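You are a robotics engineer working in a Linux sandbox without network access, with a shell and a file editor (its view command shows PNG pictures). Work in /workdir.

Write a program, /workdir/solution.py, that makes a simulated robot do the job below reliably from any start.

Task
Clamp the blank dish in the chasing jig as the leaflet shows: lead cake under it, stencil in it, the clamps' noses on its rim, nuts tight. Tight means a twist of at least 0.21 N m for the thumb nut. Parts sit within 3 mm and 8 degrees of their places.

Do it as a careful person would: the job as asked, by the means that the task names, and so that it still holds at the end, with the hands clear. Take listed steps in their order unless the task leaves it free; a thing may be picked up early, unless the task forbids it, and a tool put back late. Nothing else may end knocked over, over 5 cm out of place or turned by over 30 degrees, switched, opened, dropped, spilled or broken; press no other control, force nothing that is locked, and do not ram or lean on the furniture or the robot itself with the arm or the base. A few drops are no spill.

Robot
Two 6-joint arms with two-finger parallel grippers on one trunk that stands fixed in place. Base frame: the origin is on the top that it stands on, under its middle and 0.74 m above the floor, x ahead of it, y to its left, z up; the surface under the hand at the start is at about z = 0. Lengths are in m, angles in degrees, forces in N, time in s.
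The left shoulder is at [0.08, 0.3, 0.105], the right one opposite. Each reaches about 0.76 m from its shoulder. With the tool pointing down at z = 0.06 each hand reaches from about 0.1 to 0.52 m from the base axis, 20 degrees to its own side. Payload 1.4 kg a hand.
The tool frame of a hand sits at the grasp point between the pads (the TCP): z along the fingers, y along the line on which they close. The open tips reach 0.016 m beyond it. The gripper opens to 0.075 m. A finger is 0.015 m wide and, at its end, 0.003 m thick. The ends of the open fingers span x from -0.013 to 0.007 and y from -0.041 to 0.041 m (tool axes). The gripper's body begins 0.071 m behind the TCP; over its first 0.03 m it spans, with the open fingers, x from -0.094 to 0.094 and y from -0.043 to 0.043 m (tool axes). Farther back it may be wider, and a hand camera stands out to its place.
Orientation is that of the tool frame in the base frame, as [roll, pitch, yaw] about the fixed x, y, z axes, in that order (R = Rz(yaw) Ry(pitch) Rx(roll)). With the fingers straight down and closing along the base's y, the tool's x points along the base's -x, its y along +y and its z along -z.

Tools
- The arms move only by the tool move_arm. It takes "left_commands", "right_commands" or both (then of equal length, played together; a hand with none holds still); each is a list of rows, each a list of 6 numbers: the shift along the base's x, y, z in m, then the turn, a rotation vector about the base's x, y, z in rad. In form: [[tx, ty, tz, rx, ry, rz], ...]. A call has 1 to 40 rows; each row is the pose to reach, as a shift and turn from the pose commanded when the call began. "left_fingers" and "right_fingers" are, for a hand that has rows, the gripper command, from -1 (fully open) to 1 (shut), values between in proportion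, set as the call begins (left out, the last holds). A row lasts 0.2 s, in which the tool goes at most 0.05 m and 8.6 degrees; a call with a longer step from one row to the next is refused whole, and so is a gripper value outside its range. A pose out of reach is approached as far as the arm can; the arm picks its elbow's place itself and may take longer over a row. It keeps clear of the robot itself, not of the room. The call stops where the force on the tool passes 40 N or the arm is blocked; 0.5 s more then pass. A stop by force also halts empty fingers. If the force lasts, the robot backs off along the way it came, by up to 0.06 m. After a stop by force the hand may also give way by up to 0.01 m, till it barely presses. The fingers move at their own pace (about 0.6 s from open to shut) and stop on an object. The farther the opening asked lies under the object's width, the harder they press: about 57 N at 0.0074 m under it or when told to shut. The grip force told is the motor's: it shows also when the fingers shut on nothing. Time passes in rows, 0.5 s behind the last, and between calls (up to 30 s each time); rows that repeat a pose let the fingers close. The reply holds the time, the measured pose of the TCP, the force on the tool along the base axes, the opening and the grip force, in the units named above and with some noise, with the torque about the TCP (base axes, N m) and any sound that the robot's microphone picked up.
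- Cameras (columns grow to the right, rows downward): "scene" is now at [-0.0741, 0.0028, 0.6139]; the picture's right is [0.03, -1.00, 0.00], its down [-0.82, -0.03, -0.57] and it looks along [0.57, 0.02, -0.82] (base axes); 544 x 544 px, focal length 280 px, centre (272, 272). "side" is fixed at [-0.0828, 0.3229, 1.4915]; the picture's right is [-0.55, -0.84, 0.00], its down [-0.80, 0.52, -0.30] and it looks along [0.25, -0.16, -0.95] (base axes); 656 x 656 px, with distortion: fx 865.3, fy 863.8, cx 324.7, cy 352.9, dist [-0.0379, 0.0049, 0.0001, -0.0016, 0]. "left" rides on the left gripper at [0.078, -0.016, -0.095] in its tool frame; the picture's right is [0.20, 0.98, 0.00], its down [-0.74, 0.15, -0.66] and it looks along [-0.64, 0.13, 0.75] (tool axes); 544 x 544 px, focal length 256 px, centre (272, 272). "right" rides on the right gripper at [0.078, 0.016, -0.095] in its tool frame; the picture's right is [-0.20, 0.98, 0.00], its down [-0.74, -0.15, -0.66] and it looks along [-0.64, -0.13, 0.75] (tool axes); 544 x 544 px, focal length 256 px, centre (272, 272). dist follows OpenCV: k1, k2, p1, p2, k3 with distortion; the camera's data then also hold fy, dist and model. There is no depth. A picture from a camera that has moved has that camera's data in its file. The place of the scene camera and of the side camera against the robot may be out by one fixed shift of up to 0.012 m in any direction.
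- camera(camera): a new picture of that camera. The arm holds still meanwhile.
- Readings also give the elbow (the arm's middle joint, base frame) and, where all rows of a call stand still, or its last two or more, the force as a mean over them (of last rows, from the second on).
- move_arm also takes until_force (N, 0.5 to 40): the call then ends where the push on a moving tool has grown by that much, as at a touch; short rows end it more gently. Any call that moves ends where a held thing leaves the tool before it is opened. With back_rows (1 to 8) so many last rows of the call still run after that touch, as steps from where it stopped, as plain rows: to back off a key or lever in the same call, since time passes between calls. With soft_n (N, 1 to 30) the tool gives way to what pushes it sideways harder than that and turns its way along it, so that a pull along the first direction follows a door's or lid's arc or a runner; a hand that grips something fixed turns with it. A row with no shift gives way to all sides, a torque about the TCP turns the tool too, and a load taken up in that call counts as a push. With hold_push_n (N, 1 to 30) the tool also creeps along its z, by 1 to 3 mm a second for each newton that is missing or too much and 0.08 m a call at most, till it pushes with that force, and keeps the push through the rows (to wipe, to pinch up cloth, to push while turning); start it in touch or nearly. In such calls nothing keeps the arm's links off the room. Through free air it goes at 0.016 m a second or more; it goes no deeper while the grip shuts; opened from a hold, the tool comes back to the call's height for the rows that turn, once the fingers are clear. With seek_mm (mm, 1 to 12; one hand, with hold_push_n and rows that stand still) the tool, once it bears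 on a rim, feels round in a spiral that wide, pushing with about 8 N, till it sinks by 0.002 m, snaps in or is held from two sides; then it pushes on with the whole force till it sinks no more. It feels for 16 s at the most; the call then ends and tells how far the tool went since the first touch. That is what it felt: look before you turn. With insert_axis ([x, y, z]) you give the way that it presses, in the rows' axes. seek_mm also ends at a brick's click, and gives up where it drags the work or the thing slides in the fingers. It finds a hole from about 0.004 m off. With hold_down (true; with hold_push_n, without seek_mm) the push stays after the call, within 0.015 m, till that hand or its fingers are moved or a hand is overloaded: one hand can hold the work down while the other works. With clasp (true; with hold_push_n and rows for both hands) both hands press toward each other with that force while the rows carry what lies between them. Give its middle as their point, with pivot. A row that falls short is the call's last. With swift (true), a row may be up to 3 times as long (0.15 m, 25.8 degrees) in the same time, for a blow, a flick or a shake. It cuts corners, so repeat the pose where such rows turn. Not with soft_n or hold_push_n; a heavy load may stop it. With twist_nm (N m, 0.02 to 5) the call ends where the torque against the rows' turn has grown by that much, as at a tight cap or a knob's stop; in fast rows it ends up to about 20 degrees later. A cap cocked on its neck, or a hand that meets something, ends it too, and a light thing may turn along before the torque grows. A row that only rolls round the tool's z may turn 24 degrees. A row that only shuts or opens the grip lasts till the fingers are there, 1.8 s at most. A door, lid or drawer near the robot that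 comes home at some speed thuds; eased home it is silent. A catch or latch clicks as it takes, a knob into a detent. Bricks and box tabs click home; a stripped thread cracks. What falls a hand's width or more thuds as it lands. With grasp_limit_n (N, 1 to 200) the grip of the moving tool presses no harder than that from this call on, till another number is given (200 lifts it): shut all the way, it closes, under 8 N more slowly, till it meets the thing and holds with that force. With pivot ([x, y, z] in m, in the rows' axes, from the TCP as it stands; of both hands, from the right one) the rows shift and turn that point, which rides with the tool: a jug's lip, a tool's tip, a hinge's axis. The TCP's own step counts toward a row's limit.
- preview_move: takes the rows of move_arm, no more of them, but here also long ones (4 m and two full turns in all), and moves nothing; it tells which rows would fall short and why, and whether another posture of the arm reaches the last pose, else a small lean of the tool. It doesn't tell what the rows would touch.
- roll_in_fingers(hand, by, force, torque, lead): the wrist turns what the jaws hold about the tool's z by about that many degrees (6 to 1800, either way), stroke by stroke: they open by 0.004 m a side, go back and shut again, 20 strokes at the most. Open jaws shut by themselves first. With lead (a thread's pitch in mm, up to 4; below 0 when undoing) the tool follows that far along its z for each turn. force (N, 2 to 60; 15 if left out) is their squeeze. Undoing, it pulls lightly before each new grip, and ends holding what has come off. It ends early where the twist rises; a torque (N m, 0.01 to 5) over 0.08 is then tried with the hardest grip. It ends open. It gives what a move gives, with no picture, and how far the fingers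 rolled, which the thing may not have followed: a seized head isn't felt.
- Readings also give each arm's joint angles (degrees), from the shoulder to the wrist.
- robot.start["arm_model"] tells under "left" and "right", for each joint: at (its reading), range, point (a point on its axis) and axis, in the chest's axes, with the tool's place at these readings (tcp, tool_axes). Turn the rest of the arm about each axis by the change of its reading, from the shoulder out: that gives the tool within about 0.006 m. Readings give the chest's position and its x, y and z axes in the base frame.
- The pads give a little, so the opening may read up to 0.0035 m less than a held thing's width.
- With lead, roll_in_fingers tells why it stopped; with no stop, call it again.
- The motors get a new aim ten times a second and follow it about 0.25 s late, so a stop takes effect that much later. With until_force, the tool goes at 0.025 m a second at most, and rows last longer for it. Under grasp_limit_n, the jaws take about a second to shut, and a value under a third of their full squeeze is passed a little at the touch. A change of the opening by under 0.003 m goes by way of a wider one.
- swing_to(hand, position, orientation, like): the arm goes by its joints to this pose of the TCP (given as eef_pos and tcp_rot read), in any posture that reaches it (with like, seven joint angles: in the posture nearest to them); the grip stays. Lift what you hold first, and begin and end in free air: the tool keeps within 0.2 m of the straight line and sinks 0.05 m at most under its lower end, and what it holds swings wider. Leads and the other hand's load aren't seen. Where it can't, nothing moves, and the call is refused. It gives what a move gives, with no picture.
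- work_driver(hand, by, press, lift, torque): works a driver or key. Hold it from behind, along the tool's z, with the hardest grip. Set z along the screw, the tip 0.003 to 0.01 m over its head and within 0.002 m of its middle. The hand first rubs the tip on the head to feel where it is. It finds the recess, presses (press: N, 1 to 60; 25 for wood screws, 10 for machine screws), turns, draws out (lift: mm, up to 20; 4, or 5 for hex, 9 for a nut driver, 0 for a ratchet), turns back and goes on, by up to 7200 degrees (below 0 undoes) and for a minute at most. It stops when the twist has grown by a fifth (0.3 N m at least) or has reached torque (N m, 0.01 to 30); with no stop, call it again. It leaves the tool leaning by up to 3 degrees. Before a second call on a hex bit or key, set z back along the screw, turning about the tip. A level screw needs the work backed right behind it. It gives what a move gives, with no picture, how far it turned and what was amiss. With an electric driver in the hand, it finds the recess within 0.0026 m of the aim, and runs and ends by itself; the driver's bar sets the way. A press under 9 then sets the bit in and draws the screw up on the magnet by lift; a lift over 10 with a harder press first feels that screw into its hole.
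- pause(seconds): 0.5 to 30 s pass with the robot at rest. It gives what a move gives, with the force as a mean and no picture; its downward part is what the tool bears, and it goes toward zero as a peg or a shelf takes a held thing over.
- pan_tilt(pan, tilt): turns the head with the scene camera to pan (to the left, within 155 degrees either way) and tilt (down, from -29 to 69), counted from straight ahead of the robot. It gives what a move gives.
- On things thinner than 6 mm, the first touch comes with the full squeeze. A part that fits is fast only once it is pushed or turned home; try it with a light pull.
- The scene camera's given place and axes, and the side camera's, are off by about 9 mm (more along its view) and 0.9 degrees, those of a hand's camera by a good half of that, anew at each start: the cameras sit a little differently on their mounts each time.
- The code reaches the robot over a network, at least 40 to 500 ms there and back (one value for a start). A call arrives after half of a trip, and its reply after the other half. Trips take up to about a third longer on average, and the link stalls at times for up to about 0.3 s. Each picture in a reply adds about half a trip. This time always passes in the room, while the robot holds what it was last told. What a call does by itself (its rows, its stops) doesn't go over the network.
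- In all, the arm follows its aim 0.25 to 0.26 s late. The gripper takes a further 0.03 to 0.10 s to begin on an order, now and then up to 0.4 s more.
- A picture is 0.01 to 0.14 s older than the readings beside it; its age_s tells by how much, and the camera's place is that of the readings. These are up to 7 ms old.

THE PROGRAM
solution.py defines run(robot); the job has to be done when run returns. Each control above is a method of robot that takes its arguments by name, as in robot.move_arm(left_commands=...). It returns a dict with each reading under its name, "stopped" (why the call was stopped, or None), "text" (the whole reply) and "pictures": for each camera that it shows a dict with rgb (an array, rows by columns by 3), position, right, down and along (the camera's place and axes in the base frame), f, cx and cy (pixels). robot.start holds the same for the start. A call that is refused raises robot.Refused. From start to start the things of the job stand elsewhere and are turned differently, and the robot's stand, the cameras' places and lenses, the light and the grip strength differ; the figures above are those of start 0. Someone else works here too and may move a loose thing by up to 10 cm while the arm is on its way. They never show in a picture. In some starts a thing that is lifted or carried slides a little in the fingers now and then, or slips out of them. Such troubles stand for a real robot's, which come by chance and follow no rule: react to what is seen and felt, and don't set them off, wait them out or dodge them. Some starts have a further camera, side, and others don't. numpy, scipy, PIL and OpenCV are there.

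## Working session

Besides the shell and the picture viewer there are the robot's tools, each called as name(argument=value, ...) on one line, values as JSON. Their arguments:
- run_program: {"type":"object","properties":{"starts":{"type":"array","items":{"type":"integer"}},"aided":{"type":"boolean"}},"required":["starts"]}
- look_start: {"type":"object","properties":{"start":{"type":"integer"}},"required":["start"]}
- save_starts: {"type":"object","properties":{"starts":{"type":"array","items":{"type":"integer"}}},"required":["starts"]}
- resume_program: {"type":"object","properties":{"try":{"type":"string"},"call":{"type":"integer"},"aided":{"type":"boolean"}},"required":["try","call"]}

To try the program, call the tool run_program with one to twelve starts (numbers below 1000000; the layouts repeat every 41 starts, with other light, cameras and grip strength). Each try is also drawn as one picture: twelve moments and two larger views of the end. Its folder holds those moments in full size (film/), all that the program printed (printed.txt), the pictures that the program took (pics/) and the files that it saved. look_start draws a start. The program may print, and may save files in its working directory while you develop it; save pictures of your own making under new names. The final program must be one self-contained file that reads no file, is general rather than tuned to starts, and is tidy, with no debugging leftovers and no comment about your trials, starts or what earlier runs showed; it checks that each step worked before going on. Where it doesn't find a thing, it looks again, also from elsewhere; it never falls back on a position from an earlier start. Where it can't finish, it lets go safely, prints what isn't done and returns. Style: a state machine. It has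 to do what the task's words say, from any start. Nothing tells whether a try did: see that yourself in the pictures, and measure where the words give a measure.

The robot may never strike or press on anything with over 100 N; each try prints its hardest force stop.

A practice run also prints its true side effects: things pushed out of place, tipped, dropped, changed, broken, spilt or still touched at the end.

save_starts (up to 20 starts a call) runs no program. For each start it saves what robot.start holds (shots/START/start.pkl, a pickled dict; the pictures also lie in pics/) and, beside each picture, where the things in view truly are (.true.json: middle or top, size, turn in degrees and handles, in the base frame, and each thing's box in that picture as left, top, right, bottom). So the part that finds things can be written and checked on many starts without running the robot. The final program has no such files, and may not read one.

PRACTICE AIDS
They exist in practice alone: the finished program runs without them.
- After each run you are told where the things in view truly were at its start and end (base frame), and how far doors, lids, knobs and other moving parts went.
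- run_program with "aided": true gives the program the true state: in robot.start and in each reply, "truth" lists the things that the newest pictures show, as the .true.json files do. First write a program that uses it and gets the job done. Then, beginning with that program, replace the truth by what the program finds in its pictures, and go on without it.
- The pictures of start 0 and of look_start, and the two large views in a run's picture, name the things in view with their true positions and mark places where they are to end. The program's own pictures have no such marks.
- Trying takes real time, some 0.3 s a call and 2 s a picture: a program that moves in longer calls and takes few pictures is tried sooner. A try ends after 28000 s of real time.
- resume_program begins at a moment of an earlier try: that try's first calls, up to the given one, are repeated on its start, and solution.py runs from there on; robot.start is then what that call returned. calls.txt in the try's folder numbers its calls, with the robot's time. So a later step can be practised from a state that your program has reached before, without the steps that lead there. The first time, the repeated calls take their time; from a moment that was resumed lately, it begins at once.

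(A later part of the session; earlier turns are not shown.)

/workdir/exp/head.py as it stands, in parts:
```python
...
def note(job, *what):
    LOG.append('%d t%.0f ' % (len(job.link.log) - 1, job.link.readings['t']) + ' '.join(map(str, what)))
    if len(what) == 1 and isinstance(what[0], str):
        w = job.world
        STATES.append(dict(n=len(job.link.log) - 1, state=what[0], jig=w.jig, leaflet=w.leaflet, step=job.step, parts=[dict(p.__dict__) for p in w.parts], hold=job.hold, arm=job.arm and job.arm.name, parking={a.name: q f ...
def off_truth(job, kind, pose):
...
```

run_program(starts=[1,2,3,6,7,8,11,12,15,19,20,28], aided=true)

```text
start 1: the program crashed; ended at 1042 s after 405 calls; force stops 0; side effects: none; picture: runs/020_start1/film.png
truly, at the start (base frame, m): lead cake middle [0.361, 0.411, 0.007], turned -130.0 degrees; blank dish middle [0.52, 0.483, 0.016], turned 76.0 degrees; scale stencil middle [0.694, 0.172, 0.018], turned -16.0 degrees; strap clamp middle [0.314, -0.081, 0.006], turned -94.0 degrees; strap clamp middle [0.014, -0.168, 0.006], turned 142.0 degrees; strap clamp middle [0.198, 0.027, 0.006], turned -146.0 degrees; thumb nut middle [0.219, -0.127, 0.008], turned 13.0 degrees; thumb nut middle [0.402, 0.008, 0.008], turned 87.0 degrees; thumb nut middle [0.134, -0.023, 0.008], turned 51.0 degrees; jig leaflet middle [0.506, -0.112, 0.133], turned -131.0 degrees
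truly, at the end (base frame, m): lead cake middle [0.329, 0.138, 0.023], turned -175.0 degrees; blank dish middle [0.33, 0.137, 0.04], turned 74.0 degrees; scale stencil middle [0.33, 0.137, 0.052], turned -31.0 degrees; strap clamp middle [0.351, 0.223, 0.062], turned 75.0 degrees; strap clamp middle [0.242, 0.115, 0.062], turned -165.0 degrees; strap clamp middle [0.391, 0.075, 0.062], turned -44.0 degrees; thumb nut middle [0.244, 0.115, 0.082], turned -171.0 degrees; thumb nut middle [0.391, 0.076, 0.082], turned -90.0 degrees; thumb nut middle [0.352, 0.223, 0.082], turned -97.0 degrees
drag: the left arm stopped: out of reach
The dish is clamped in the jig.
Traceback (most recent call last):
  File "solution.py", line 1940, in run
    dump(job)  #DEV
    ~~~~^^^^^
  File "solution.py", line 1971, in dump
    pickle.dump(dict(log=job.link.log, views=VIEWS, states=STATES), open('log.pkl', 'wb'))
    ~~~~~~~~~~~^^^^^^^^^^^^^^^^^^^^^^^^^^^^^^^^^^^^^^^^^^^^^^^^^^^^^^^^^^^^^^^^^^^^^^^^^^^
_pickle.PicklingError: Can't pickle <class '<run_path>.Plan'>: import of module '<run_path>' failed

start 2: the program crashed; ended at 874 s after 418 calls; force stops 0; side effects: none; picture: runs/020_start2/film.png
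truly, at the start (base frame, m): lead cake middle [0.385, -0.011, 0.007], turned -161.0 degrees; blank dish middle [0.204, -0.071, 0.016], turned -102.0 degrees; scale stencil middle [0.372, 0.148, 0.018], turned -83.0 degrees; strap clamp middle [0.192, -0.39, 0.006], turned -143.0 degrees; strap clamp middle [0.214, -0.494, 0.006], turned 158.0 degrees; strap clamp middle [0.336, -0.597, 0.006], turned -48.0 degrees; thumb nut middle [0.064, -0.484, 0.008], turned 169.0 degrees; thumb nut middle [0.437, -0.695, 0.008], turned 86.0 degrees; thumb nut middle [0.102, -0.625, 0.008], turned -2.0 degrees
truly, at the end (base frame, m): lead cake middle [0.334, -0.27, 0.023], turned 154.0 degrees; blank dish middle [0.335, -0.269, 0.04], turned -163.0 degrees; scale stencil middle [0.336, -0.27, 0.052], turned -143.0 degrees; strap clamp middle [0.423, -0.27, 0.062], turned 0.0 degrees; strap clamp middle [0.29, -0.347, 0.062], turned -120.0 degrees; strap clamp middle [0.29, -0.193, 0.062], turned 120.0 degrees; thumb nut middle [0.423, -0.27, 0.082], turned 15.0 degrees; thumb nut middle [0.291, -0.194, 0.082], turned -33.0 degrees; thumb nut middle [0.291, -0.346, 0.082], turned -103.0 degrees
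inspect: the stencil does not sit in its place
grasp: the clamp is not held as it was
The clamp has slipped out.
The dish is clamped in the jig.
Traceback (most recent call last):
  File "solution.py", line 1940, in run
    dump(job)  #DEV
    ~~~~^^^^^
  File "solution.py", line 1971, in dump
    pickle.dump(dict(log=job.link.log, views=VIEWS, states=STATES), open('log.pkl', 'wb'))
    ~~~~~~~~~~~^^^^^^^^^^^^^^^^^^^^^^^^^^^^^^^^^^^^^^^^^^^^^^^^^^^^^^^^^^^^^^^^^^^^^^^^^^^
_pickle.PicklingError: Can't pickle <class '<run_path>.Plan'>: import of module '<run_path>' failed

start 3: the program crashed; ended at 1067 s after 475 calls; force stops 0; side effects: none; picture: runs/020_start3/film.png
truly, at the start (base frame, m): lead cake middle [0.363, 0.231, 0.007], turned -157.0 degrees; blank dish middle [0.177, 0.169, 0.016], turned 179.0 degrees; scale stencil middle [0.223, 0.335, 0.018], turned 2.0 degrees; strap clamp middle [0.408, -0.199, 0.006], turned 155.0 degrees; strap clamp middle [0.12, -0.209, 0.006], turned -163.0 degrees; strap clamp middle [0.263, -0.124, 0.006], turned 116.0 degrees; thumb nut middle [0.517, -0.443, 0.008], turned 67.0 degrees; thumb nut middle [0.475, -0.357, 0.008], turned -158.0 degrees; thumb nut middle [0.378, -0.334, 0.008], turned -63.0 degrees; jig leaflet middle [0.616, 0.118, 0.133], turned -74.0 degrees
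truly, at the end (base frame, m): lead cake middle [0.335, 0.03, 0.023], turned 143.0 degrees; blank dish middle [0.336, 0.029, 0.04], turned 132.0 degrees; scale stencil middle [0.336, 0.029, 0.052], turned 77.0 degrees; strap clamp middle [0.29, -0.047, 0.062], turned -121.0 degrees; strap clamp middle [0.423, 0.029, 0.062], turned 0.0 degrees; strap clamp middle [0.29, 0.107, 0.062], turned 120.0 degrees; thumb nut middle [0.423, 0.03, 0.083], turned -45.0 degrees; thumb nut middle [0.291, 0.106, 0.082], turned 62.0 degrees; thumb nut middle [0.291, -0.046, 0.082], turned 152.0 degrees
insert: the nut does not go onto the stud
The dish is clamped in the jig.
Traceback (most recent call last):
  File "solution.py", line 1940, in run
    dump(job)  #DEV
    ~~~~^^^^^
  File "solution.py", line 1971, in dump
    pickle.dump(dict(log=job.link.log, views=VIEWS, states=STATES), open('log.pkl', 'wb'))
    ~~~~~~~~~~~^^^^^^^^^^^^^^^^^^^^^^^^^^^^^^^^^^^^^^^^^^^^^^^^^^^^^^^^^^^^^^^^^^^^^^^^^^^
_pickle.PicklingError: Can't pickle <class '<run_path>.Plan'>: import of module '<run_path>' failed

start 6: the program crashed; ended at 831 s after 396 calls; force stops 0; side effects: none; picture: runs/020_start6/film.png
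truly, at the start (base frame, m): lead cake middle [0.641, 0.454, 0.007], turned 24.0 degrees; blank dish middle [0.301, 0.418, 0.016], turned 4.0 degrees; scale stencil middle [0.561, 0.343, 0.018], turned 60.0 degrees; strap clamp middle [0.068, -0.092, 0.006], turned -170.0 degrees; strap clamp middle [0.229, 0.003, 0.006], turned -169.0 degrees; strap clamp middle [0.145, 0.033, 0.006], turned 139.0 degrees; thumb nut middle [0.411, -0.01, 0.008], turned 98.0 degrees; thumb nut middle [0.186, -0.111, 0.008], turned -136.0 degrees; thumb nut middle [0.275, -0.039, 0.008], turned -71.0 degrees; jig leaflet middle [0.541, -0.099, 0.133], turned -131.0 degrees
truly, at the end (base frame, m): lead cake middle [0.328, 0.138, 0.023], turned -21.0 degrees; blank dish middle [0.33, 0.138, 0.04], turned -14.0 degrees; scale stencil middle [0.331, 0.138, 0.052], turned 30.0 degrees; strap clamp middle [0.391, 0.076, 0.062], turned -45.0 degrees; strap clamp middle [0.352, 0.224, 0.062], turned 75.0 degrees; strap clamp middle [0.243, 0.115, 0.062], turned -165.0 degrees; thumb nut middle [0.244, 0.115, 0.082], turned 30.0 degrees; thumb nut middle [0.391, 0.076, 0.083], turned 56.0 degrees; thumb nut middle [0.352, 0.223, 0.082], turned 166.0 degrees
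The dish is clamped in the jig.
Traceback (most recent call last):
  File "solution.py", line 1940, in run
    dump(job)  #DEV
    ~~~~^^^^^
  File "solution.py", line 1971, in dump
    pickle.dump(dict(log=job.link.log, views=VIEWS, states=STATES), open('log.pkl', 'wb'))
    ~~~~~~~~~~~^^^^^^^^^^^^^^^^^^^^^^^^^^^^^^^^^^^^^^^^^^^^^^^^^^^^^^^^^^^^^^^^^^^^^^^^^^^
_pickle.PicklingError: Can't pickle <class '<run_path>.Plan'>: import of module '<run_path>' failed

start 7: the program crashed; ended at 960 s after 434 calls; force stops 0; side effects: none; picture: runs/020_start7/film.png
truly, at the start (base frame, m): lead cake middle [0.435, 0.574, 0.007], turned -108.0 degrees; blank dish middle [0.177, 0.487, 0.016], turned -29.0 degrees; scale stencil middle [0.283, 0.806, 0.018], turned -72.0 degrees; strap clamp middle [0.301, -0.027, 0.006], turned 127.0 degrees; strap clamp middle [0.39, -0.106, 0.006], turned 56.0 degrees; strap clamp middle [0.398, 0.153, 0.006], turned 63.0 degrees; thumb nut middle [0.137, 0.059, 0.008], turned 11.0 degrees; thumb nut middle [0.166, 0.279, 0.008], turned 176.0 degrees; thumb nut middle [0.18, 0.208, 0.008], turned -179.0 degrees; jig leaflet middle [0.615, 0.291, 0.133], turned -102.0 degrees
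truly, at the end (base frame, m): lead cake middle [0.335, 0.331, 0.023], turned -138.0 degrees; blank dish middle [0.336, 0.331, 0.04], turned -86.0 degrees; scale stencil middle [0.337, 0.331, 0.052], turned -132.0 degrees; strap clamp middle [0.423, 0.33, 0.062], turned 0.0 degrees; strap clamp middle [0.29, 0.406, 0.062], turned 120.0 degrees; strap clamp middle [0.29, 0.253, 0.062], turned -120.0 degrees; thumb nut middle [0.423, 0.33, 0.082], turned -144.0 degrees; thumb nut middle [0.291, 0.254, 0.082], turned 22.0 degrees; thumb nut middle [0.291, 0.406, 0.082], turned 8.0 degrees
grasp: the left arm stopped: out of reach
approach: the left arm stopped: stopped in row 22 (left hand): the arm was blocked (arm near the robot's body); the commanded pose is now the measured one
approach: the left arm stopped: out of reach
approach: the left arm stopped: out of reach
grasp: the left arm stopped: out of reach
The dish is clamped in the jig.
Traceback (most recent call last):
  File "solution.py", line 1940, in run
    dump(job)  #DEV
    ~~~~^^^^^
  File "solution.py", line 1971, in dump
    pickle.dump(dict(log=job.link.log, views=VIEWS, states=STATES), open('log.pkl', 'wb'))
    ~~~~~~~~~~~^^^^^^^^^^^^^^^^^^^^^^^^^^^^^^^^^^^^^^^^^^^^^^^^^^^^^^^^^^^^^^^^^^^^^^^^^^^
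_pickle.PicklingError: Can't pickle <class '<run_path>.Plan'>: import of module '<run_path>' failed

start 8: the program crashed; ended at 1148 s after 510 calls; force stops 0; side effects: none; picture: runs/020_start8/film.png
truly, at the start (base frame, m): lead cake middle [0.312, 0.344, 0.007], turned 160.0 degrees; blank dish middle [0.184, 0.134, 0.016], turned -37.0 degrees; scale stencil middle [0.382, 0.204, 0.018], turned -137.0 degrees; strap clamp middle [0.323, -0.441, 0.006], turned -1.0 degrees; strap clamp middle [0.241, -0.251, 0.006], turned 28.0 degrees; strap clamp middle [0.352, -0.376, 0.006], turned 67.0 degrees; thumb nut middle [0.388, -0.257, 0.008], turned 32.0 degrees; thumb nut middle [0.467, -0.197, 0.008], turned -110.0 degrees; thumb nut middle [0.408, -0.448, 0.008], turned 5.0 degrees; jig leaflet middle [0.629, -0.065, 0.133], turned -83.0 degrees
truly, at the end (base frame, m): lead cake middle [0.334, -0.07, 0.023], turned 101.0 degrees; blank dish middle [0.336, -0.071, 0.04], turned -98.0 degrees; scale stencil middle [0.336, -0.071, 0.052], turned -151.0 degrees; strap clamp middle [0.29, -0.147, 0.062], turned -120.0 degrees; strap clamp middle [0.291, 0.006, 0.062], turned 120.0 degrees; strap clamp middle [0.423, -0.07, 0.062], turned 0.0 degrees; thumb nut middle [0.291, -0.146, 0.082], turned -125.0 degrees; thumb nut middle [0.291, 0.006, 0.082], turned -75.0 degrees; thumb nut middle [0.423, -0.07, 0.083], turned 7.0 degrees
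grasp: the right arm stopped: stopped in row 11 (right hand): the held thing left the tool; the commanded pose is now the measured one
The nut has slipped out.
insert: the nut does not go onto the stud
The dish is clamped in the jig.
Traceback (most recent call last):
  File "solution.py", line 1940, in run
    dump(job)  #DEV
    ~~~~^^^^^
  File "solution.py", line 1971, in dump
    pickle.dump(dict(log=job.link.log, views=VIEWS, states=STATES), open('log.pkl', 'wb'))
    ~~~~~~~~~~~^^^^^^^^^^^^^^^^^^^^^^^^^^^^^^^^^^^^^^^^^^^^^^^^^^^^^^^^^^^^^^^^^^^^^^^^^^^
_pickle.PicklingError: Can't pickle <class '<run_path>.Plan'>: import of module '<run_path>' failed

start 11: the program crashed; ended at 932 s after 408 calls; force stops 0; side effects: none; picture: runs/020_start11/film.png
truly, at the start (base frame, m): lead cake middle [0.187, 0.193, 0.007], turned 100.0 degrees; blank dish middle [0.191, 0.041, 0.016], turned 34.0 degrees; scale stencil middle [0.488, 0.235, 0.018], turned -154.0 degrees; strap clamp middle [0.184, -0.562, 0.006], turned -75.0 degrees; strap clamp middle [0.399, -0.395, 0.006], turned -78.0 degrees; strap clamp middle [0.411, -0.466, 0.006], turned -179.0 degrees; thumb nut middle [0.126, -0.223, 0.008], turned -75.0 degrees; thumb nut middle [0.151, -0.398, 0.008], turned -163.0 degrees; thumb nut middle [0.349, -0.415, 0.008], turned 113.0 degrees; jig leaflet middle [0.65, -0.123, 0.133], turned -93.0 degrees
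truly, at the end (base frame, m): lead cake middle [0.335, -0.17, 0.023], turned 70.0 degrees; blank dish middle [0.337, -0.17, 0.04], turned 1.0 degrees; scale stencil middle [0.337, -0.171, 0.052], turned 148.0 degrees; strap clamp middle [0.291, -0.247, 0.062], turned -120.0 degrees; strap clamp middle [0.423, -0.17, 0.062], turned 0.0 degrees; strap clamp middle [0.29, -0.093, 0.062], turned 120.0 degrees; thumb nut middle [0.291, -0.246, 0.082], turned -12.0 degrees; thumb nut middle [0.291, -0.094, 0.082], turned 53.0 degrees; thumb nut middle [0.423, -0.17, 0.083], turned -72.0 degrees
approach: the right arm stopped: out of reach
The dish is clamped in the jig.
Traceback (most recent call last):
  File "solution.py", line 1940, in run
    dump(job)  #DEV
    ~~~~^^^^^
  File "solution.py", line 1971, in dump
    pickle.dump(dict(log=job.link.log, views=VIEWS, states=STATES), open('log.pkl', 'wb'))
    ~~~~~~~~~~~^^^^^^^^^^^^^^^^^^^^^^^^^^^^^^^^^^^^^^^^^^^^^^^^^^^^^^^^^^^^^^^^^^^^^^^^^^^
_pickle.PicklingError: Can't pickle <class '<run_path>.Plan'>: import of module '<run_path>' failed

start 12: the program ran to its end; ended at 785 s after 377 calls; force stops 0; side effects: none; picture: runs/020_start12/film.png
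truly, at the start (base frame, m): lead cake middle [0.084, 0.494, 0.007], turned 171.0 degrees; blank dish middle [0.339, 0.575, 0.016], turned -2.0 degrees; scale stencil middle [0.183, 0.73, 0.018], turned -88.0 degrees; strap clamp middle [0.218, 0.162, 0.006], turned 102.0 degrees; strap clamp middle [0.448, 0.129, 0.006], turned -92.0 degrees; strap clamp middle [0.295, 0.025, 0.006], turned -47.0 degrees; thumb nut middle [0.314, -0.067, 0.008], turned -8.0 degrees; thumb nut middle [0.341, 0.151, 0.008], turned 11.0 degrees; thumb nut middle [0.15, 0.114, 0.008], turned 159.0 degrees; jig leaflet middle [0.573, 0.45, 0.133], turned -83.0 degrees
truly, at the end (base frame, m): lead cake middle [0.334, 0.33, 0.023], turned 65.0 degrees; blank dish middle [0.335, 0.331, 0.04], turned -19.0 degrees; scale stencil middle [0.335, 0.33, 0.052], turned 107.0 degrees; strap clamp middle [0.29, 0.254, 0.062], turned -120.0 degrees; strap clamp middle [0.29, 0.406, 0.062], turned 120.0 degrees; strap clamp middle [0.424, 0.33, 0.062], turned 0.0 degrees; thumb nut middle [0.291, 0.406, 0.082], turned -148.0 degrees; thumb nut middle [0.423, 0.33, 0.082], turned 171.0 degrees; thumb nut middle [0.291, 0.254, 0.082], turned -7.0 degrees
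The dish is clamped in the jig.

start 15: the program crashed; ended at 1205 s after 444 calls; force stops 0; side effects: none; picture: runs/020_start15/film.png
truly, at the start (base frame, m): lead cake middle [0.558, 0.612, 0.007], turned -132.0 degrees; blank dish middle [0.462, 0.492, 0.016], turned -29.0 degrees; scale stencil middle [0.767, 0.321, 0.018], turned -87.0 degrees; strap clamp middle [0.251, 0.081, 0.006], turned 0.0 degrees; strap clamp middle [0.377, 0.039, 0.006], turned -47.0 degrees; strap clamp middle [-0.021, 0.107, 0.006], turned 93.0 degrees; thumb nut middle [0.172, -0.035, 0.008], turned -73.0 degrees; thumb nut middle [0.138, 0.244, 0.008], turned 164.0 degrees; thumb nut middle [0.341, 0.009, 0.008], turned 162.0 degrees; jig leaflet middle [0.535, -0.052, 0.133], turned -140.0 degrees
truly, at the end (base frame, m): lead cake middle [0.399, 0.209, 0.023], turned -177.0 degrees; blank dish middle [0.4, 0.208, 0.04], turned -67.0 degrees; scale stencil middle [0.4, 0.208, 0.052], turned -72.0 degrees; strap clamp middle [0.313, 0.185, 0.062], turned -165.0 degrees; strap clamp middle [0.461, 0.146, 0.062], turned -45.0 degrees; strap clamp middle [0.423, 0.295, 0.062], turned 75.0 degrees; thumb nut middle [0.462, 0.146, 0.083], turned 164.0 degrees; thumb nut middle [0.422, 0.294, 0.082], turned 52.0 degrees; thumb nut middle [0.315, 0.186, 0.082], turned -47.0 degrees; green star die middle [-0.47, -0.548, 0.025], turned -133.0 degrees; blue ring die middle [-0.467, -0.636, 0.025], turned 139.0 degrees
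The dish is clamped in the jig.
Traceback (most recent call last):
  File "solution.py", line 1940, in run
    dump(job)  #DEV
    ~~~~^^^^^
  File "solution.py", line 1971, in dump
    pickle.dump(dict(log=job.link.log, views=VIEWS, states=STATES), open('log.pkl', 'wb'))
    ~~~~~~~~~~~^^^^^^^^^^^^^^^^^^^^^^^^^^^^^^^^^^^^^^^^^^^^^^^^^^^^^^^^^^^^^^^^^^^^^^^^^^^
_pickle.PicklingError: Can't pickle <class '<run_path>.Plan'>: import of module '<run_path>' failed

start 19: the program crashed; ended at 936 s after 404 calls; force stops 0; side effects: none; picture: runs/020_start19/film.png
truly, at the start (base frame, m): lead cake middle [0.242, 0.209, 0.007], turned 124.0 degrees; blank dish middle [0.189, 0.071, 0.016], turned -176.0 degrees; scale stencil middle [0.457, 0.075, 0.018], turned 59.0 degrees; strap clamp middle [0.319, -0.383, 0.006], turned 71.0 degrees; strap clamp middle [0.541, -0.573, 0.006], turned 97.0 degrees; strap clamp middle [0.375, -0.424, 0.006], turned -88.0 degrees; thumb nut middle [0.167, -0.069, 0.008], turned 149.0 degrees; thumb nut middle [0.133, -0.368, 0.008], turned -68.0 degrees; thumb nut middle [0.454, -0.384, 0.008], turned -172.0 degrees; jig leaflet middle [0.625, -0.251, 0.133], turned -92.0 degrees
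truly, at the end (base frame, m): lead cake middle [0.335, -0.17, 0.023], turned 110.0 degrees; blank dish middle [0.335, -0.169, 0.04], turned 168.0 degrees; scale stencil middle [0.335, -0.17, 0.052], turned 44.0 degrees; strap clamp middle [0.423, -0.17, 0.062], turned -1.0 degrees; strap clamp middle [0.29, -0.247, 0.062], turned -120.0 degrees; strap clamp middle [0.29, -0.093, 0.062], turned 120.0 degrees; thumb nut middle [0.423, -0.17, 0.082], turned -118.0 degrees; thumb nut middle [0.291, -0.246, 0.082], turned -156.0 degrees; thumb nut middle [0.291, -0.094, 0.082], turned 99.0 degrees
grasp: the nut is not where it was
The dish is clamped in the jig.
Traceback (most recent call last):
  File "solution.py", line 1940, in run
    dump(job)  #DEV
    ~~~~^^^^^
  File "solution.py", line 1971, in dump
    pickle.dump(dict(log=job.link.log, views=VIEWS, states=STATES), open('log.pkl', 'wb'))
    ~~~~~~~~~~~^^^^^^^^^^^^^^^^^^^^^^^^^^^^^^^^^^^^^^^^^^^^^^^^^^^^^^^^^^^^^^^^^^^^^^^^^^^
_pickle.PicklingError: Can't pickle <class '<run_path>.Plan'>: import of module '<run_path>' failed

start 20: the program crashed; ended at 955 s after 299 calls; force stops 0; side effects: none; picture: runs/020_start20/film.png
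truly, at the start (base frame, m): lead cake middle [0.485, 0.589, 0.007], turned 134.0 degrees; blank dish middle [0.396, 0.429, 0.016], turned -20.0 degrees; scale stencil middle [0.751, 0.47, 0.018], turned 6.0 degrees; strap clamp middle [0.231, 0.168, 0.006], turned -40.0 degrees; strap clamp middle [0.156, 0.121, 0.006], turned -145.0 degrees; strap clamp middle [0.179, 0.331, 0.006], turned -152.0 degrees; thumb nut middle [0.2, -0.087, 0.008], turned -62.0 degrees; thumb nut middle [0.352, -0.091, 0.008], turned 165.0 degrees; thumb nut middle [0.167, -0.206, 0.008], turned -105.0 degrees; jig leaflet middle [0.657, 0.059, 0.133], turned -146.0 degrees
truly, at the end (base frame, m): lead cake middle [0.399, 0.209, 0.023], turned 87.0 degrees; blank dish middle [0.4, 0.207, 0.041], turned -17.0 degrees; scale stencil middle [0.754, 0.471, 0.018], turned 5.0 degrees; strap clamp middle [0.231, 0.168, 0.006], turned -40.0 degrees; strap clamp middle [0.156, 0.121, 0.006], turned -145.0 degrees; strap clamp middle [0.179, 0.331, 0.006], turned -152.0 degrees; thumb nut middle [0.2, -0.087, 0.008], turned -62.0 degrees; thumb nut middle [0.352, -0.091, 0.008], turned 165.0 degrees; thumb nut middle [0.167, -0.206, 0.008], turned -105.0 degrees; blue ring die middle [-0.467, -0.636, 0.025], turned 139.0 degrees; green star die middle [-0.47, -0.548, 0.025], turned -133.0 degrees; white line die middle [-0.513, -0.59, 0.025], turned -38.0 degrees; yellow dot die middle [-0.509, -0.679, 0.025], turned 132.0 degrees
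drag: the left arm does not reach [0.69 0.47 0.02]
No stencil was found that can be picked up.
Not done: a stencil is not in its place; a clamp is not in its place; a clamp is not in its place; a clamp is not in its place; a nut is not in its place; a nut is not in its place; a nut is not in its place.
Traceback (most recent call last):
  File "solution.py", line 1940, in run
    dump(job)  #DEV
    ~~~~^^^^^
  File "solution.py", line 1971, in dump
    pickle.dump(dict(log=job.link.log, views=VIEWS, states=STATES), open('log.pkl', 'wb'))
    ~~~~~~~~~~~^^^^^^^^^^^^^^^^^^^^^^^^^^^^^^^^^^^^^^^^^^^^^^^^^^^^^^^^^^^^^^^^^^^^^^^^^^^
_pickle.PicklingError: Can't pickle <class '<run_path>.Plan'>: import of module '<run_path>' failed

start 28: the program ran to its end; ended at 939 s after 395 calls; force stops 0; side effects: none; picture: runs/020_start28/film.png
truly, at the start (base frame, m): lead cake middle [0.27, 0.737, 0.007], turned -107.0 degrees; blank dish middle [0.137, 0.474, 0.016], turned 84.0 degrees; scale stencil middle [0.439, 0.61, 0.018], turned -101.0 degrees; strap clamp middle [0.355, 0.114, 0.006], turned -55.0 degrees; strap clamp middle [0.134, 0.217, 0.006], turned -106.0 degrees; strap clamp middle [0.101, 0.057, 0.006], turned 178.0 degrees; thumb nut middle [0.291, 0.031, 0.008], turned 109.0 degrees; thumb nut middle [0.404, -0.121, 0.008], turned 67.0 degrees; thumb nut middle [0.448, 0.129, 0.008], turned 120.0 degrees; jig leaflet middle [0.624, 0.264, 0.133], turned -93.0 degrees
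truly, at the end (base frame, m): lead cake middle [0.334, 0.33, 0.023], turned -106.0 degrees; blank dish middle [0.335, 0.329, 0.04], turned 43.0 degrees; scale stencil middle [0.336, 0.33, 0.052], turned -132.0 degrees; strap clamp middle [0.423, 0.33, 0.062], turned 0.0 degrees; strap clamp middle [0.29, 0.253, 0.062], turned -120.0 degrees; strap clamp middle [0.29, 0.407, 0.062], turned 120.0 degrees; thumb nut middle [0.291, 0.254, 0.082], turned -51.0 degrees; thumb nut middle [0.291, 0.406, 0.082], turned -66.0 degrees; thumb nut middle [0.423, 0.33, 0.082], turned -76.0 degrees
The dish is clamped in the jig.
```

```bash
cd /workdir && sed -i 's/parts=\[dict(p.__dict__) for p in w.parts\]/parts=[dict(p.__dict__, failures=len(p.failures)) for p in w.parts]/' exp/head.py && c() { sed 's/  */ /g' | cut -c1-${1:-170}; }; awk '/plan stencil/{f=1} f' runs/020_start20/notes.txt | head -40 | c; echo; echo == 15; awk '/plan stencil/{f=1} f' runs/020_start15/notes.txt | head -36 | c;  echo == 1; grep -B6 -A14 ">> drag" runs/020_start1/notes.txt | c; grep -c "dragged" runs/020_*/notes.txt
```

```text
112 t300 plan stencil left [696.1 468.9 16. ] [-180. 48. -165.] 20.8 0.0 [659.2 470.8 0. ] [ 0. 0. -0.]
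114 t312 locate 114 [748.5 472.8 -0.3] [0. 0. 0.] off [-2.5 2.8 -0.3] yaw 0 tilt 0
114 t312 drag
>> drag: the left arm does not reach [0.69 0.47 0.02]
115 t319 recover
117 t324 choose
117 t324 approach
117 t324 plan stencil left [695.5 470.9 16. ] [-180. 48. -165.] 20.2 0.0 [658.5 472.8 0. ] [0. 0. 0.]
119 t326 locate 119 [747.1 473.4 0.8] [0. 0. 0.] off [-3.9 3.4 0.8] yaw 0 tilt 0
119 t326 drag
124 t341 pressed [-10.1 -1.8 -0.4] [ 0. -2.7 -0.3] [-10.7, -3.4, -2.1]
125 t347 dragged [-5.4 -5.3 7.9] [ 0.4 -1.8 -0.6] [11.9, 1.8, -1.3]
128 t351 choose
128 t351 approach
128 t351 plan stencil left [650.5 471.6 34.7] [ 180. 42. -165.] 16.0 0.0205 False
130 t355 not located 130
130 t355 choose
130 t355 approach
130 t355 plan stencil left [692.7 467.6 16. ] [-180. 48. -165.] 17.0 0.0 [655.7 469.4 0. ] [ 0. 0. -0.]
132 t360 locate 132 [748. 470.1 -0.5] [0. 0. 0.] off [-2. 0.1 -0.5] yaw 0 tilt 0
132 t360 drag
137 t373 pressed [-3.6 -0.5 -0.5] [-0.1 -1.6 -0.2] [-11.6, -3.0, -2.8]
138 t378 dragged [-4.2 -5.5 6.8] [ 0.4 -1.6 -0.7] [12.7, 2.0, -1.4]
141 t383 choose
141 t383 approach
141 t383 plan stencil left [651.4 468.3 34.7] [ 180. 42. -165.] 16.0 0.0205 False
143 t386 not located 143
143 t386 choose
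143 t386 approach
143 t386 plan stencil left [692.9 467.5 16. ] [-180. 48. -165.] 17.0 0.0 [655.9 469.4 0. ] [0. 0. 0.]
145 t391 locate 145 [748.1 470. -0.5] [0. 0. 0.] off [-1.9 -0. -0.5] yaw 0 tilt 0
145 t391 drag
151 t409 pressed [-3.4 -0.7 -2.8] [ 0.1 -1.3 -0.2] [-13.0, -3.7, -0.5]
152 t414 dragged [-4.7 -3.4 7.6] [ 0.6 -2.2 -0.3] [11.8, 2.0, -0.8]
155 t420 choose
155 t420 approach
155 t420 plan stencil left [651.5 468.2 34.7] [-180. 42. -165.] 16.0 0.0205 False
157 t424 not located 157
157 t424 choose
157 t424 approach

== 15
82 t281 plan stencil left [722.2 339.5 16. ] [180. 48. 180.] 16.6 0.0 [691.3 361.5 0. ] [ 0. 0. -0.]
84 t288 locate 84 [767.8 320.7 0.8] [ 0. 0. -0.] off [ 0.8 -0.3 0.8] yaw -0 tilt 0
84 t288 drag
90 t304 pressed [-6.9 -1.3 5.6] [ 0.1 -2.6 0.1] [5.5, -0.6, 5.7]
91 t311 dragged [-9.5 -5.7 10.8] [ 1.1 -3.4 0.4] [13.1, 0.0, -1.2]
94 t317 choose
94 t317 approach
94 t317 plan stencil left [683. 365.7 34.7] [-180. 42. 180.] 15.9 0.0205 False
96 t321 not located 96
96 t321 choose
96 t321 search
101 t342 scene 101 [4.9 2.3 0.7] [ 0. -0.1 -0.1] 0.85 483 0.78
103 t349 scene 103 [ 0.7 -4.5 -0.1] [-0.1 -0.1 0.1] 0.82 437 0.7
107 t362 scene 107 [5.9 2.2 1. ] [ 0.1 -0.1 -0.2] 0.86 487 0.78
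109 t368 scene 109 [ 1.3 -3.4 -1.4] [-0. -0.1 0. ] 0.84 521 0.83
109 t368 cl(375,39 q0.90) cl(454,95 q0.67) cl(-21,109 q0.98) cl(249,83 q0.88) nu(340,9 q1.00) nu(170,-34 q1.00) nu(138,246 q0.93) st(765,318 q0.99)
109 t368 cl(375,39 q0.90) cl(454,95 q0.67) cl(-21,109 q0.98) cl(249,83 q0.88) nu(340,9 q1.00) nu(170,-34 q1.00) nu(138,246 q0.93) st(765,318 q0.99)
109 t368 choose
109 t368 approach
109 t368 plan stencil left [717.8 341.1 16. ] [180. 48. 180.] 16.5 0.0 [687. 363.1 0. ] [ 0. 0. -0.]
112 t384 locate 112 [765.3 320.1 0.6] [ 0. 0. -0.] off [ 0.3 -1.9 0.6] yaw -0 tilt 0
112 t384 drag
115 t395 pressed [-3.8 -1.2 2. ] [-0. -1.3 0.2] [-2.7, -0.9, 3.8]
116 t401 dragged [-9.3 -7.1 10.6] [ 1.1 -3.3 0.6] [13.5, -0.6, -0.4]
119 t407 choose
119 t407 approach
119 t407 plan stencil left [680.5 365.1 34.7] [180. 42. 180.] 15.9 0.0205 False
121 t411 not located 121
121 t411 choose
121 t411 search
123 t417 cl(375,39 q0.90) cl(454,95 q0.67) cl(-21,109 q0.98) cl(249,83 q0.88) nu(340,9 q1.00) nu(170,-34 q1.00) nu(138,246 q0.93)
123 t417 choose
123 t417 search
125 t423 cl(375,39 q0.90) cl(454,95 q0.67) cl(-21,109 q0.98) cl(249,83 q0.88) nu(340,9 q1.00) nu(170,-34 q1.00) nu(138,246 q0.93)
125 t423 choose
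125 t423 search
== 1
155 t372 approach
155 t372 plan clamp right [ 13.2 -166.8 18.6] [180. -20. -39.8] 29.0 0.0195 [146.8 -95.9 0. ] [ 0. 0. -75.]
159 t402 locate 159 [ 17.1 -167.2 -0.9] [ 0. 0. -38.3] off [ 2.7 1.1 -0.9] yaw -0 tilt 0
159 t402 plan clamp left [ 17.9 -166.9 27.6] [-180. -20. -165.] 5.0 0.0 [ 95. -122.2 0. ] [ 0. 0. -38.3]
165 t448 locate 165 [ 17.3 -170. -0.6] [ 0. 0. -37.7] off [ 2.9 -1.7 -0.6] yaw 0 tilt 0
165 t448 drag
>> drag: the left arm stopped: out of reach
167 t458 recover
169 t463 choose
169 t463 approach
169 t463 plan clamp left [317. -83.4 18.2] [180. 10. 85.4] 3.5 0.0195 False
172 t469 locate 172 [317.4 -81.7 0.3] [ 0. 0. 86.7] off [ 3.4 -1.1 0.3] yaw 1 tilt 0
172 t469 grasp
174 t474 locate [318.3 -83.1 0.3] [ 0. 0. 85.6] off [ 4.2 -2.5 0.3] yaw -0 tilt 0
181 t486 shut [ 1. 0.7 1.5 0.5 -0.2 -0.3] 0.0196
183 t489 hold 183 [-1.3 0.4 1. ] [ 0.4 -1.3 -0.3] 0.65 76 off [ 3.9 -3.1 -0.2] yaw -0 tilt 0
183 t489 carry
185 t497 insert
186 t497 jig 186 [-0.5 1.4 0.5] [-0.1 -0. 0.5] 0.7 180
186 t497 hold 186 [ 0.5 0.1 -0.3] [-0. 0. 0.] 0.84 75 off [ 2.6 2.8 -1.2] yaw -0 tilt 1
186 t497 miss [ 0.6 3.6 -23.4]
runs/020_start1/notes.txt:0
runs/020_start11/notes.txt:0
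runs/020_start12/notes.txt:0
runs/020_start15/notes.txt:4
runs/020_start19/notes.txt:0
runs/020_start2/notes.txt:0
runs/020_start20/notes.txt:7
runs/020_start28/notes.txt:0
runs/020_start3/notes.txt:0
runs/020_start6/notes.txt:0
runs/020_start7/notes.txt:0
runs/020_start8/notes.txt:0
```

```bash
cd /workdir && c() { sed 's/  */ /g' | cut -c1-${1:-150}; }; grep -c MISSED runs/020_*/notes.txt; awk '/plan nut/{n++} n>=1' runs/020_start3/notes.txt | grep -B75 -A25 ">> insert" | grep -v " insert$" | c
```

```text
runs/020_start1/notes.txt:1
runs/020_start11/notes.txt:0
runs/020_start12/notes.txt:0
runs/020_start15/notes.txt:0
runs/020_start19/notes.txt:0
runs/020_start2/notes.txt:2
runs/020_start20/notes.txt:0
runs/020_start28/notes.txt:0
runs/020_start3/notes.txt:8
runs/020_start6/notes.txt:0
runs/020_start7/notes.txt:0
runs/020_start8/notes.txt:7
274 t651 miss [ 0.1 -0.2 0.4]
275 t655 dipped [-2.1 0.7 7.9] [-0.1 0.4 0.2]
276 t658 lower [-1.6 1.2 9. ] [ 0.3 -1.2 0.2]
276 t658 MISSED 1
278 t660 jig 278 [-1.4 -0.5 -0.1] [-0. 0.1 -0.1] 0.82 73
278 t660 hold 278 [-0. -0. 0.] [ 0. -0. -0.] 1.0 56 off [-0.5 -1.5 -0.1] yaw 0 tilt 1
278 t660 miss [ 3.8 1.3 -0.6]
281 t664 jig 281 [-0.1 -1.6 1.3] [ 0.1 0.1 -0.4] 0.79 90
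281 t664 hold 281 [-0. 0. 0.1] [ 0. 0.1 -0. ] 1.0 56 off [ 1.6 -2.8 1.1] yaw 0 tilt 1
281 t664 miss [ 1. -2.1 -0.4]
286 t672 jig 286 [ 0.1 -2. 0.1] [-0.1 -0.1 -0.4] 0.75 79
286 t672 hold 286 [-0. -0. 0.] [ 0. -0.1 -0. ] 1.0 56 off [ 1. -3.1 -0.8] yaw 0 tilt 1
286 t672 miss [-0.4 0.1 0.5]
287 t675 dipped [1.5 0.2 8.3] [-0.6 0.1 -0. ]
288 t678 lower [1.8 0.3 9.1] [-0.1 -1.1 -0.2]
288 t678 MISSED 2
290 t680 jig 290 [-0.2 -2.2 -0.1] [-0. 0.2 -0.3] 0.78 80
290 t680 hold 290 [-0.1 -0. 0.1] [ 0. 0. -0.] 1.0 56 off [ 1.3 -3.3 -1. ] yaw 0 tilt 1
290 t680 miss [-2. -0.1 -2.9]
295 t688 jig 295 [-0.4 -1.1 1.2] [-0. 0.1 -0.2] 0.74 80
295 t688 hold 295 [ 0.1 0. -0. ] [ 0. -0. -0.] 1.0 56 off [ 0.3 -2.3 0.4] yaw 0 tilt 0
295 t688 miss [-0.4 2. 4.3]
301 t696 jig 301 [-1. -0.4 0.7] [ 0. 0. -0.2] 0.84 86
301 t696 hold 301 [-0. 0. -0.] [ 0. -0. -0.] 1.0 56 off [-0.4 -1.6 -0.2] yaw 0 tilt 0
301 t696 miss [-1.4 1.1 0.4]
306 t703 jig 306 [-1.5 -0.6 0.7] [ 0. 0.1 -0.2] 0.81 92
306 t703 hold 306 [-0. 0. 0.] [ 0. 0.1 -0. ] 1.0 56 off [ 0. -1.8 0.2] yaw 0 tilt 0
306 t703 miss [-1.1 0. -0.1]
307 t707 dipped [0.4 3.1 8.1] [0.1 0.5 0.6]
308 t710 lower [2.7 2.4 9. ] [ 0.6 -1.4 0.1]
308 t710 MISSED 3
310 t712 jig 310 [-1. -1.2 -0. ] [-0.1 0. -0.3] 0.79 83
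310 t712 hold 310 [-0. 0. 0.] [ 0. 0. -0.] 1.0 56 off [ 0.6 -1.8 -1. ] yaw 0 tilt 1
310 t712 miss [ 1. -2.4 -3.5]
312 t715 jig 312 [-0.6 -1. 0.9] [-0. 0. -0.3] 0.81 82
312 t715 hold 312 [ 0. 0. -0.] [ 0. -0.1 -0. ] 1.0 56 off [ 0.7 -1.8 0.2] yaw 0 tilt 1
312 t715 miss [ 0.2 -1.4 0.2]
315 t718 jig 315 [ 0.1 -1.9 0.6] [-0.1 -0. -0.5] 0.79 80
315 t718 hold 315 [ 0. -0. -0.] [ 0. -0.1 -0. ] 1.0 56 off [ 0.9 -3.1 0. ] yaw 0 tilt 1
315 t718 miss [ 0.6 -1.1 0.3]
322 t728 jig 322 [ 0.1 -1.5 0.6] [-0.1 -0.1 -0.5] 0.77 83
322 t728 hold 322 [-0. 0. 0.] [ 0. 0. -0.] 1.0 56 off [ 1. -2.2 -0.1] yaw 0 tilt 1
322 t728 miss [-0.6 0.4 -1.5]
323 t732 dipped [-0.5 -1.6 7.7] [-0.5 0.2 -0.2]
324 t735 lower [ 2.4 -0.8 8.6] [ 0. -1.4 -0.1]
324 t735 MISSED 4
326 t737 jig 326 [-0.5 -1.5 0.2] [-0. 0.1 -0.4] 0.79 89
326 t737 hold 326 [-0. -0. 0.1] [-0. 0. 0.] 0.96 56 off [ 0.9 -2.5 -0.2] yaw 0 tilt 1
326 t737 miss [-4.7 -0.2 -5.2]
332 t746 jig 332 [ 0. -1.9 0.5] [-0. 0.1 -0.3] 0.69 84
332 t746 hold 332 [ 0.1 -0. -0.1] [ 0. -0.1 -0. ] 1.0 56 off [ 0.9 -3.1 0.2] yaw 0 tilt 1
332 t746 miss [-1. -1.1 2.8]
338 t756 jig 338 [-0.1 -1.5 0.3] [-0.1 0.1 -0.4] 0.8 76
338 t756 hold 338 [-0. -0. 0.] [ 0. -0. -0.] 1.0 56 off [ 1.5 -2.3 -0.8] yaw 0 tilt 1
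338 t756 miss [-0.8 0.6 -1.4]
342 t762 jig 342 [-1.3 -1. 0.7] [-0. 0.1 -0.4] 0.8 81
342 t762 hold 342 [-0. -0. 0.] [ 0. -0. -0.] 1.0 56 off [ 0.3 -2.5 -0.1] yaw 0 tilt 1
342 t762 miss [-1.7 0.2 -0.7]
343 t766 dipped [-2.3 -0.6 7.8] [0.2 0.4 0.2]
344 t769 lower [-0.2 0.8 6.9] [ 0.3 -1.3 0. ]
344 t769 MISSED 5
346 t771 jig 346 [-1.1 -0.9 0.3] [-0. 0.1 -0.2] 0.8 87
346 t771 hold 346 [-0. 0. 0.] [ 0. 0. -0.] 0.98 56 off [-0. -1.3 -0.2] yaw 0 tilt 1
346 t771 miss [ 5.1 4.2 -5. ]
348 t774 jig 348 [ 0.2 -1.8 0. ] [-0.1 0.1 -0.4] 0.82 78
348 t774 hold 348 [-0. -0. -0.] [ 0. -0. -0.] 1.0 56 off [ 0.9 -2.7 -0.6] yaw 0 tilt 0
348 t774 miss [ 0.6 -0.4 1. ]
349 t778 dipped [2.8 0.9 8.4] [-0. 0.2 -0.1]
350 t781 lower [4.6 0.1 9.4] [-0. -0.8 0.2]
350 t781 MISSED 6
>> insert: the nut does not go onto the stud
351 t783 recover
352 t786 carry
354 t787 jig 354 [-2.1 -0.6 1. ] [ 0. -0. -0.1] 0.81 86
354 t787 hold 354 [0. 0. 0.] [-0. 0.2 0. ] 0.95 56 off [-0.6 -1.5 0.7] yaw 0 tilt 1
354 t787 miss [ -2.5 -0.5 -38. ]
357 t792 jig 357 [-1.2 -0.5 1.4] [ 0.1 0. -0.2] 0.76 101
357 t792 hold 357 [-0.2 0. -0. ] [ 0. -0.2 -0. ] 1.0 54 off [ 0.1 -1.7 1. ] yaw 0 tilt 1
357 t792 miss [-0.4 0.4 -0.1]
358 t797 dipped [ 0. -1.3 2.6] [-0.1 0.6 0.1]
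359 t800 lower [-0.3 0.7 -0.7] [0. 0.2 0.3]
359 t800 home [-0.3 0.7 -0.7] [0. 0.2 0.3]
363 t808 inspect
364 t808 jig 364 [-1.4 -2.1 -0.6] [-0. 0.2 -0.2] 0.88 76
364 t808 seated [ 0.1 0.3 -0.3] [0.2 0.3 0. ] 0.86 76 true [87.2 0.3 83. ] tilt 0
364 t808 choose
364 t808 approach
364 t808 plan nut right [ 473.8 -355.3 19. ] [180. 20. 165.] 3.4 0.0263 False
366 t813 locate 366 [ 477.2 -357.9 -0.3] [0. 0. 0.] off [ 2.2 -0.9 -0.8] yaw -0 tilt 0
366 t813 grasp
368 t817 locate [ 477. -356.5 -1.1] [0. 0. 0.] off [ 2. 0.5 -1.6] yaw -0 tilt 0
371 t824 shut [ 0.1 0.4 0. -0. 0. -0. ] 0.0267
373 t827 hold 373 [-0.4 -0.1 0. ] [ 0.1 -0.6 -0. ] 1.0 54 off [1.4 0.2 0.1] yaw -0 tilt 0
373 t827 carry
```

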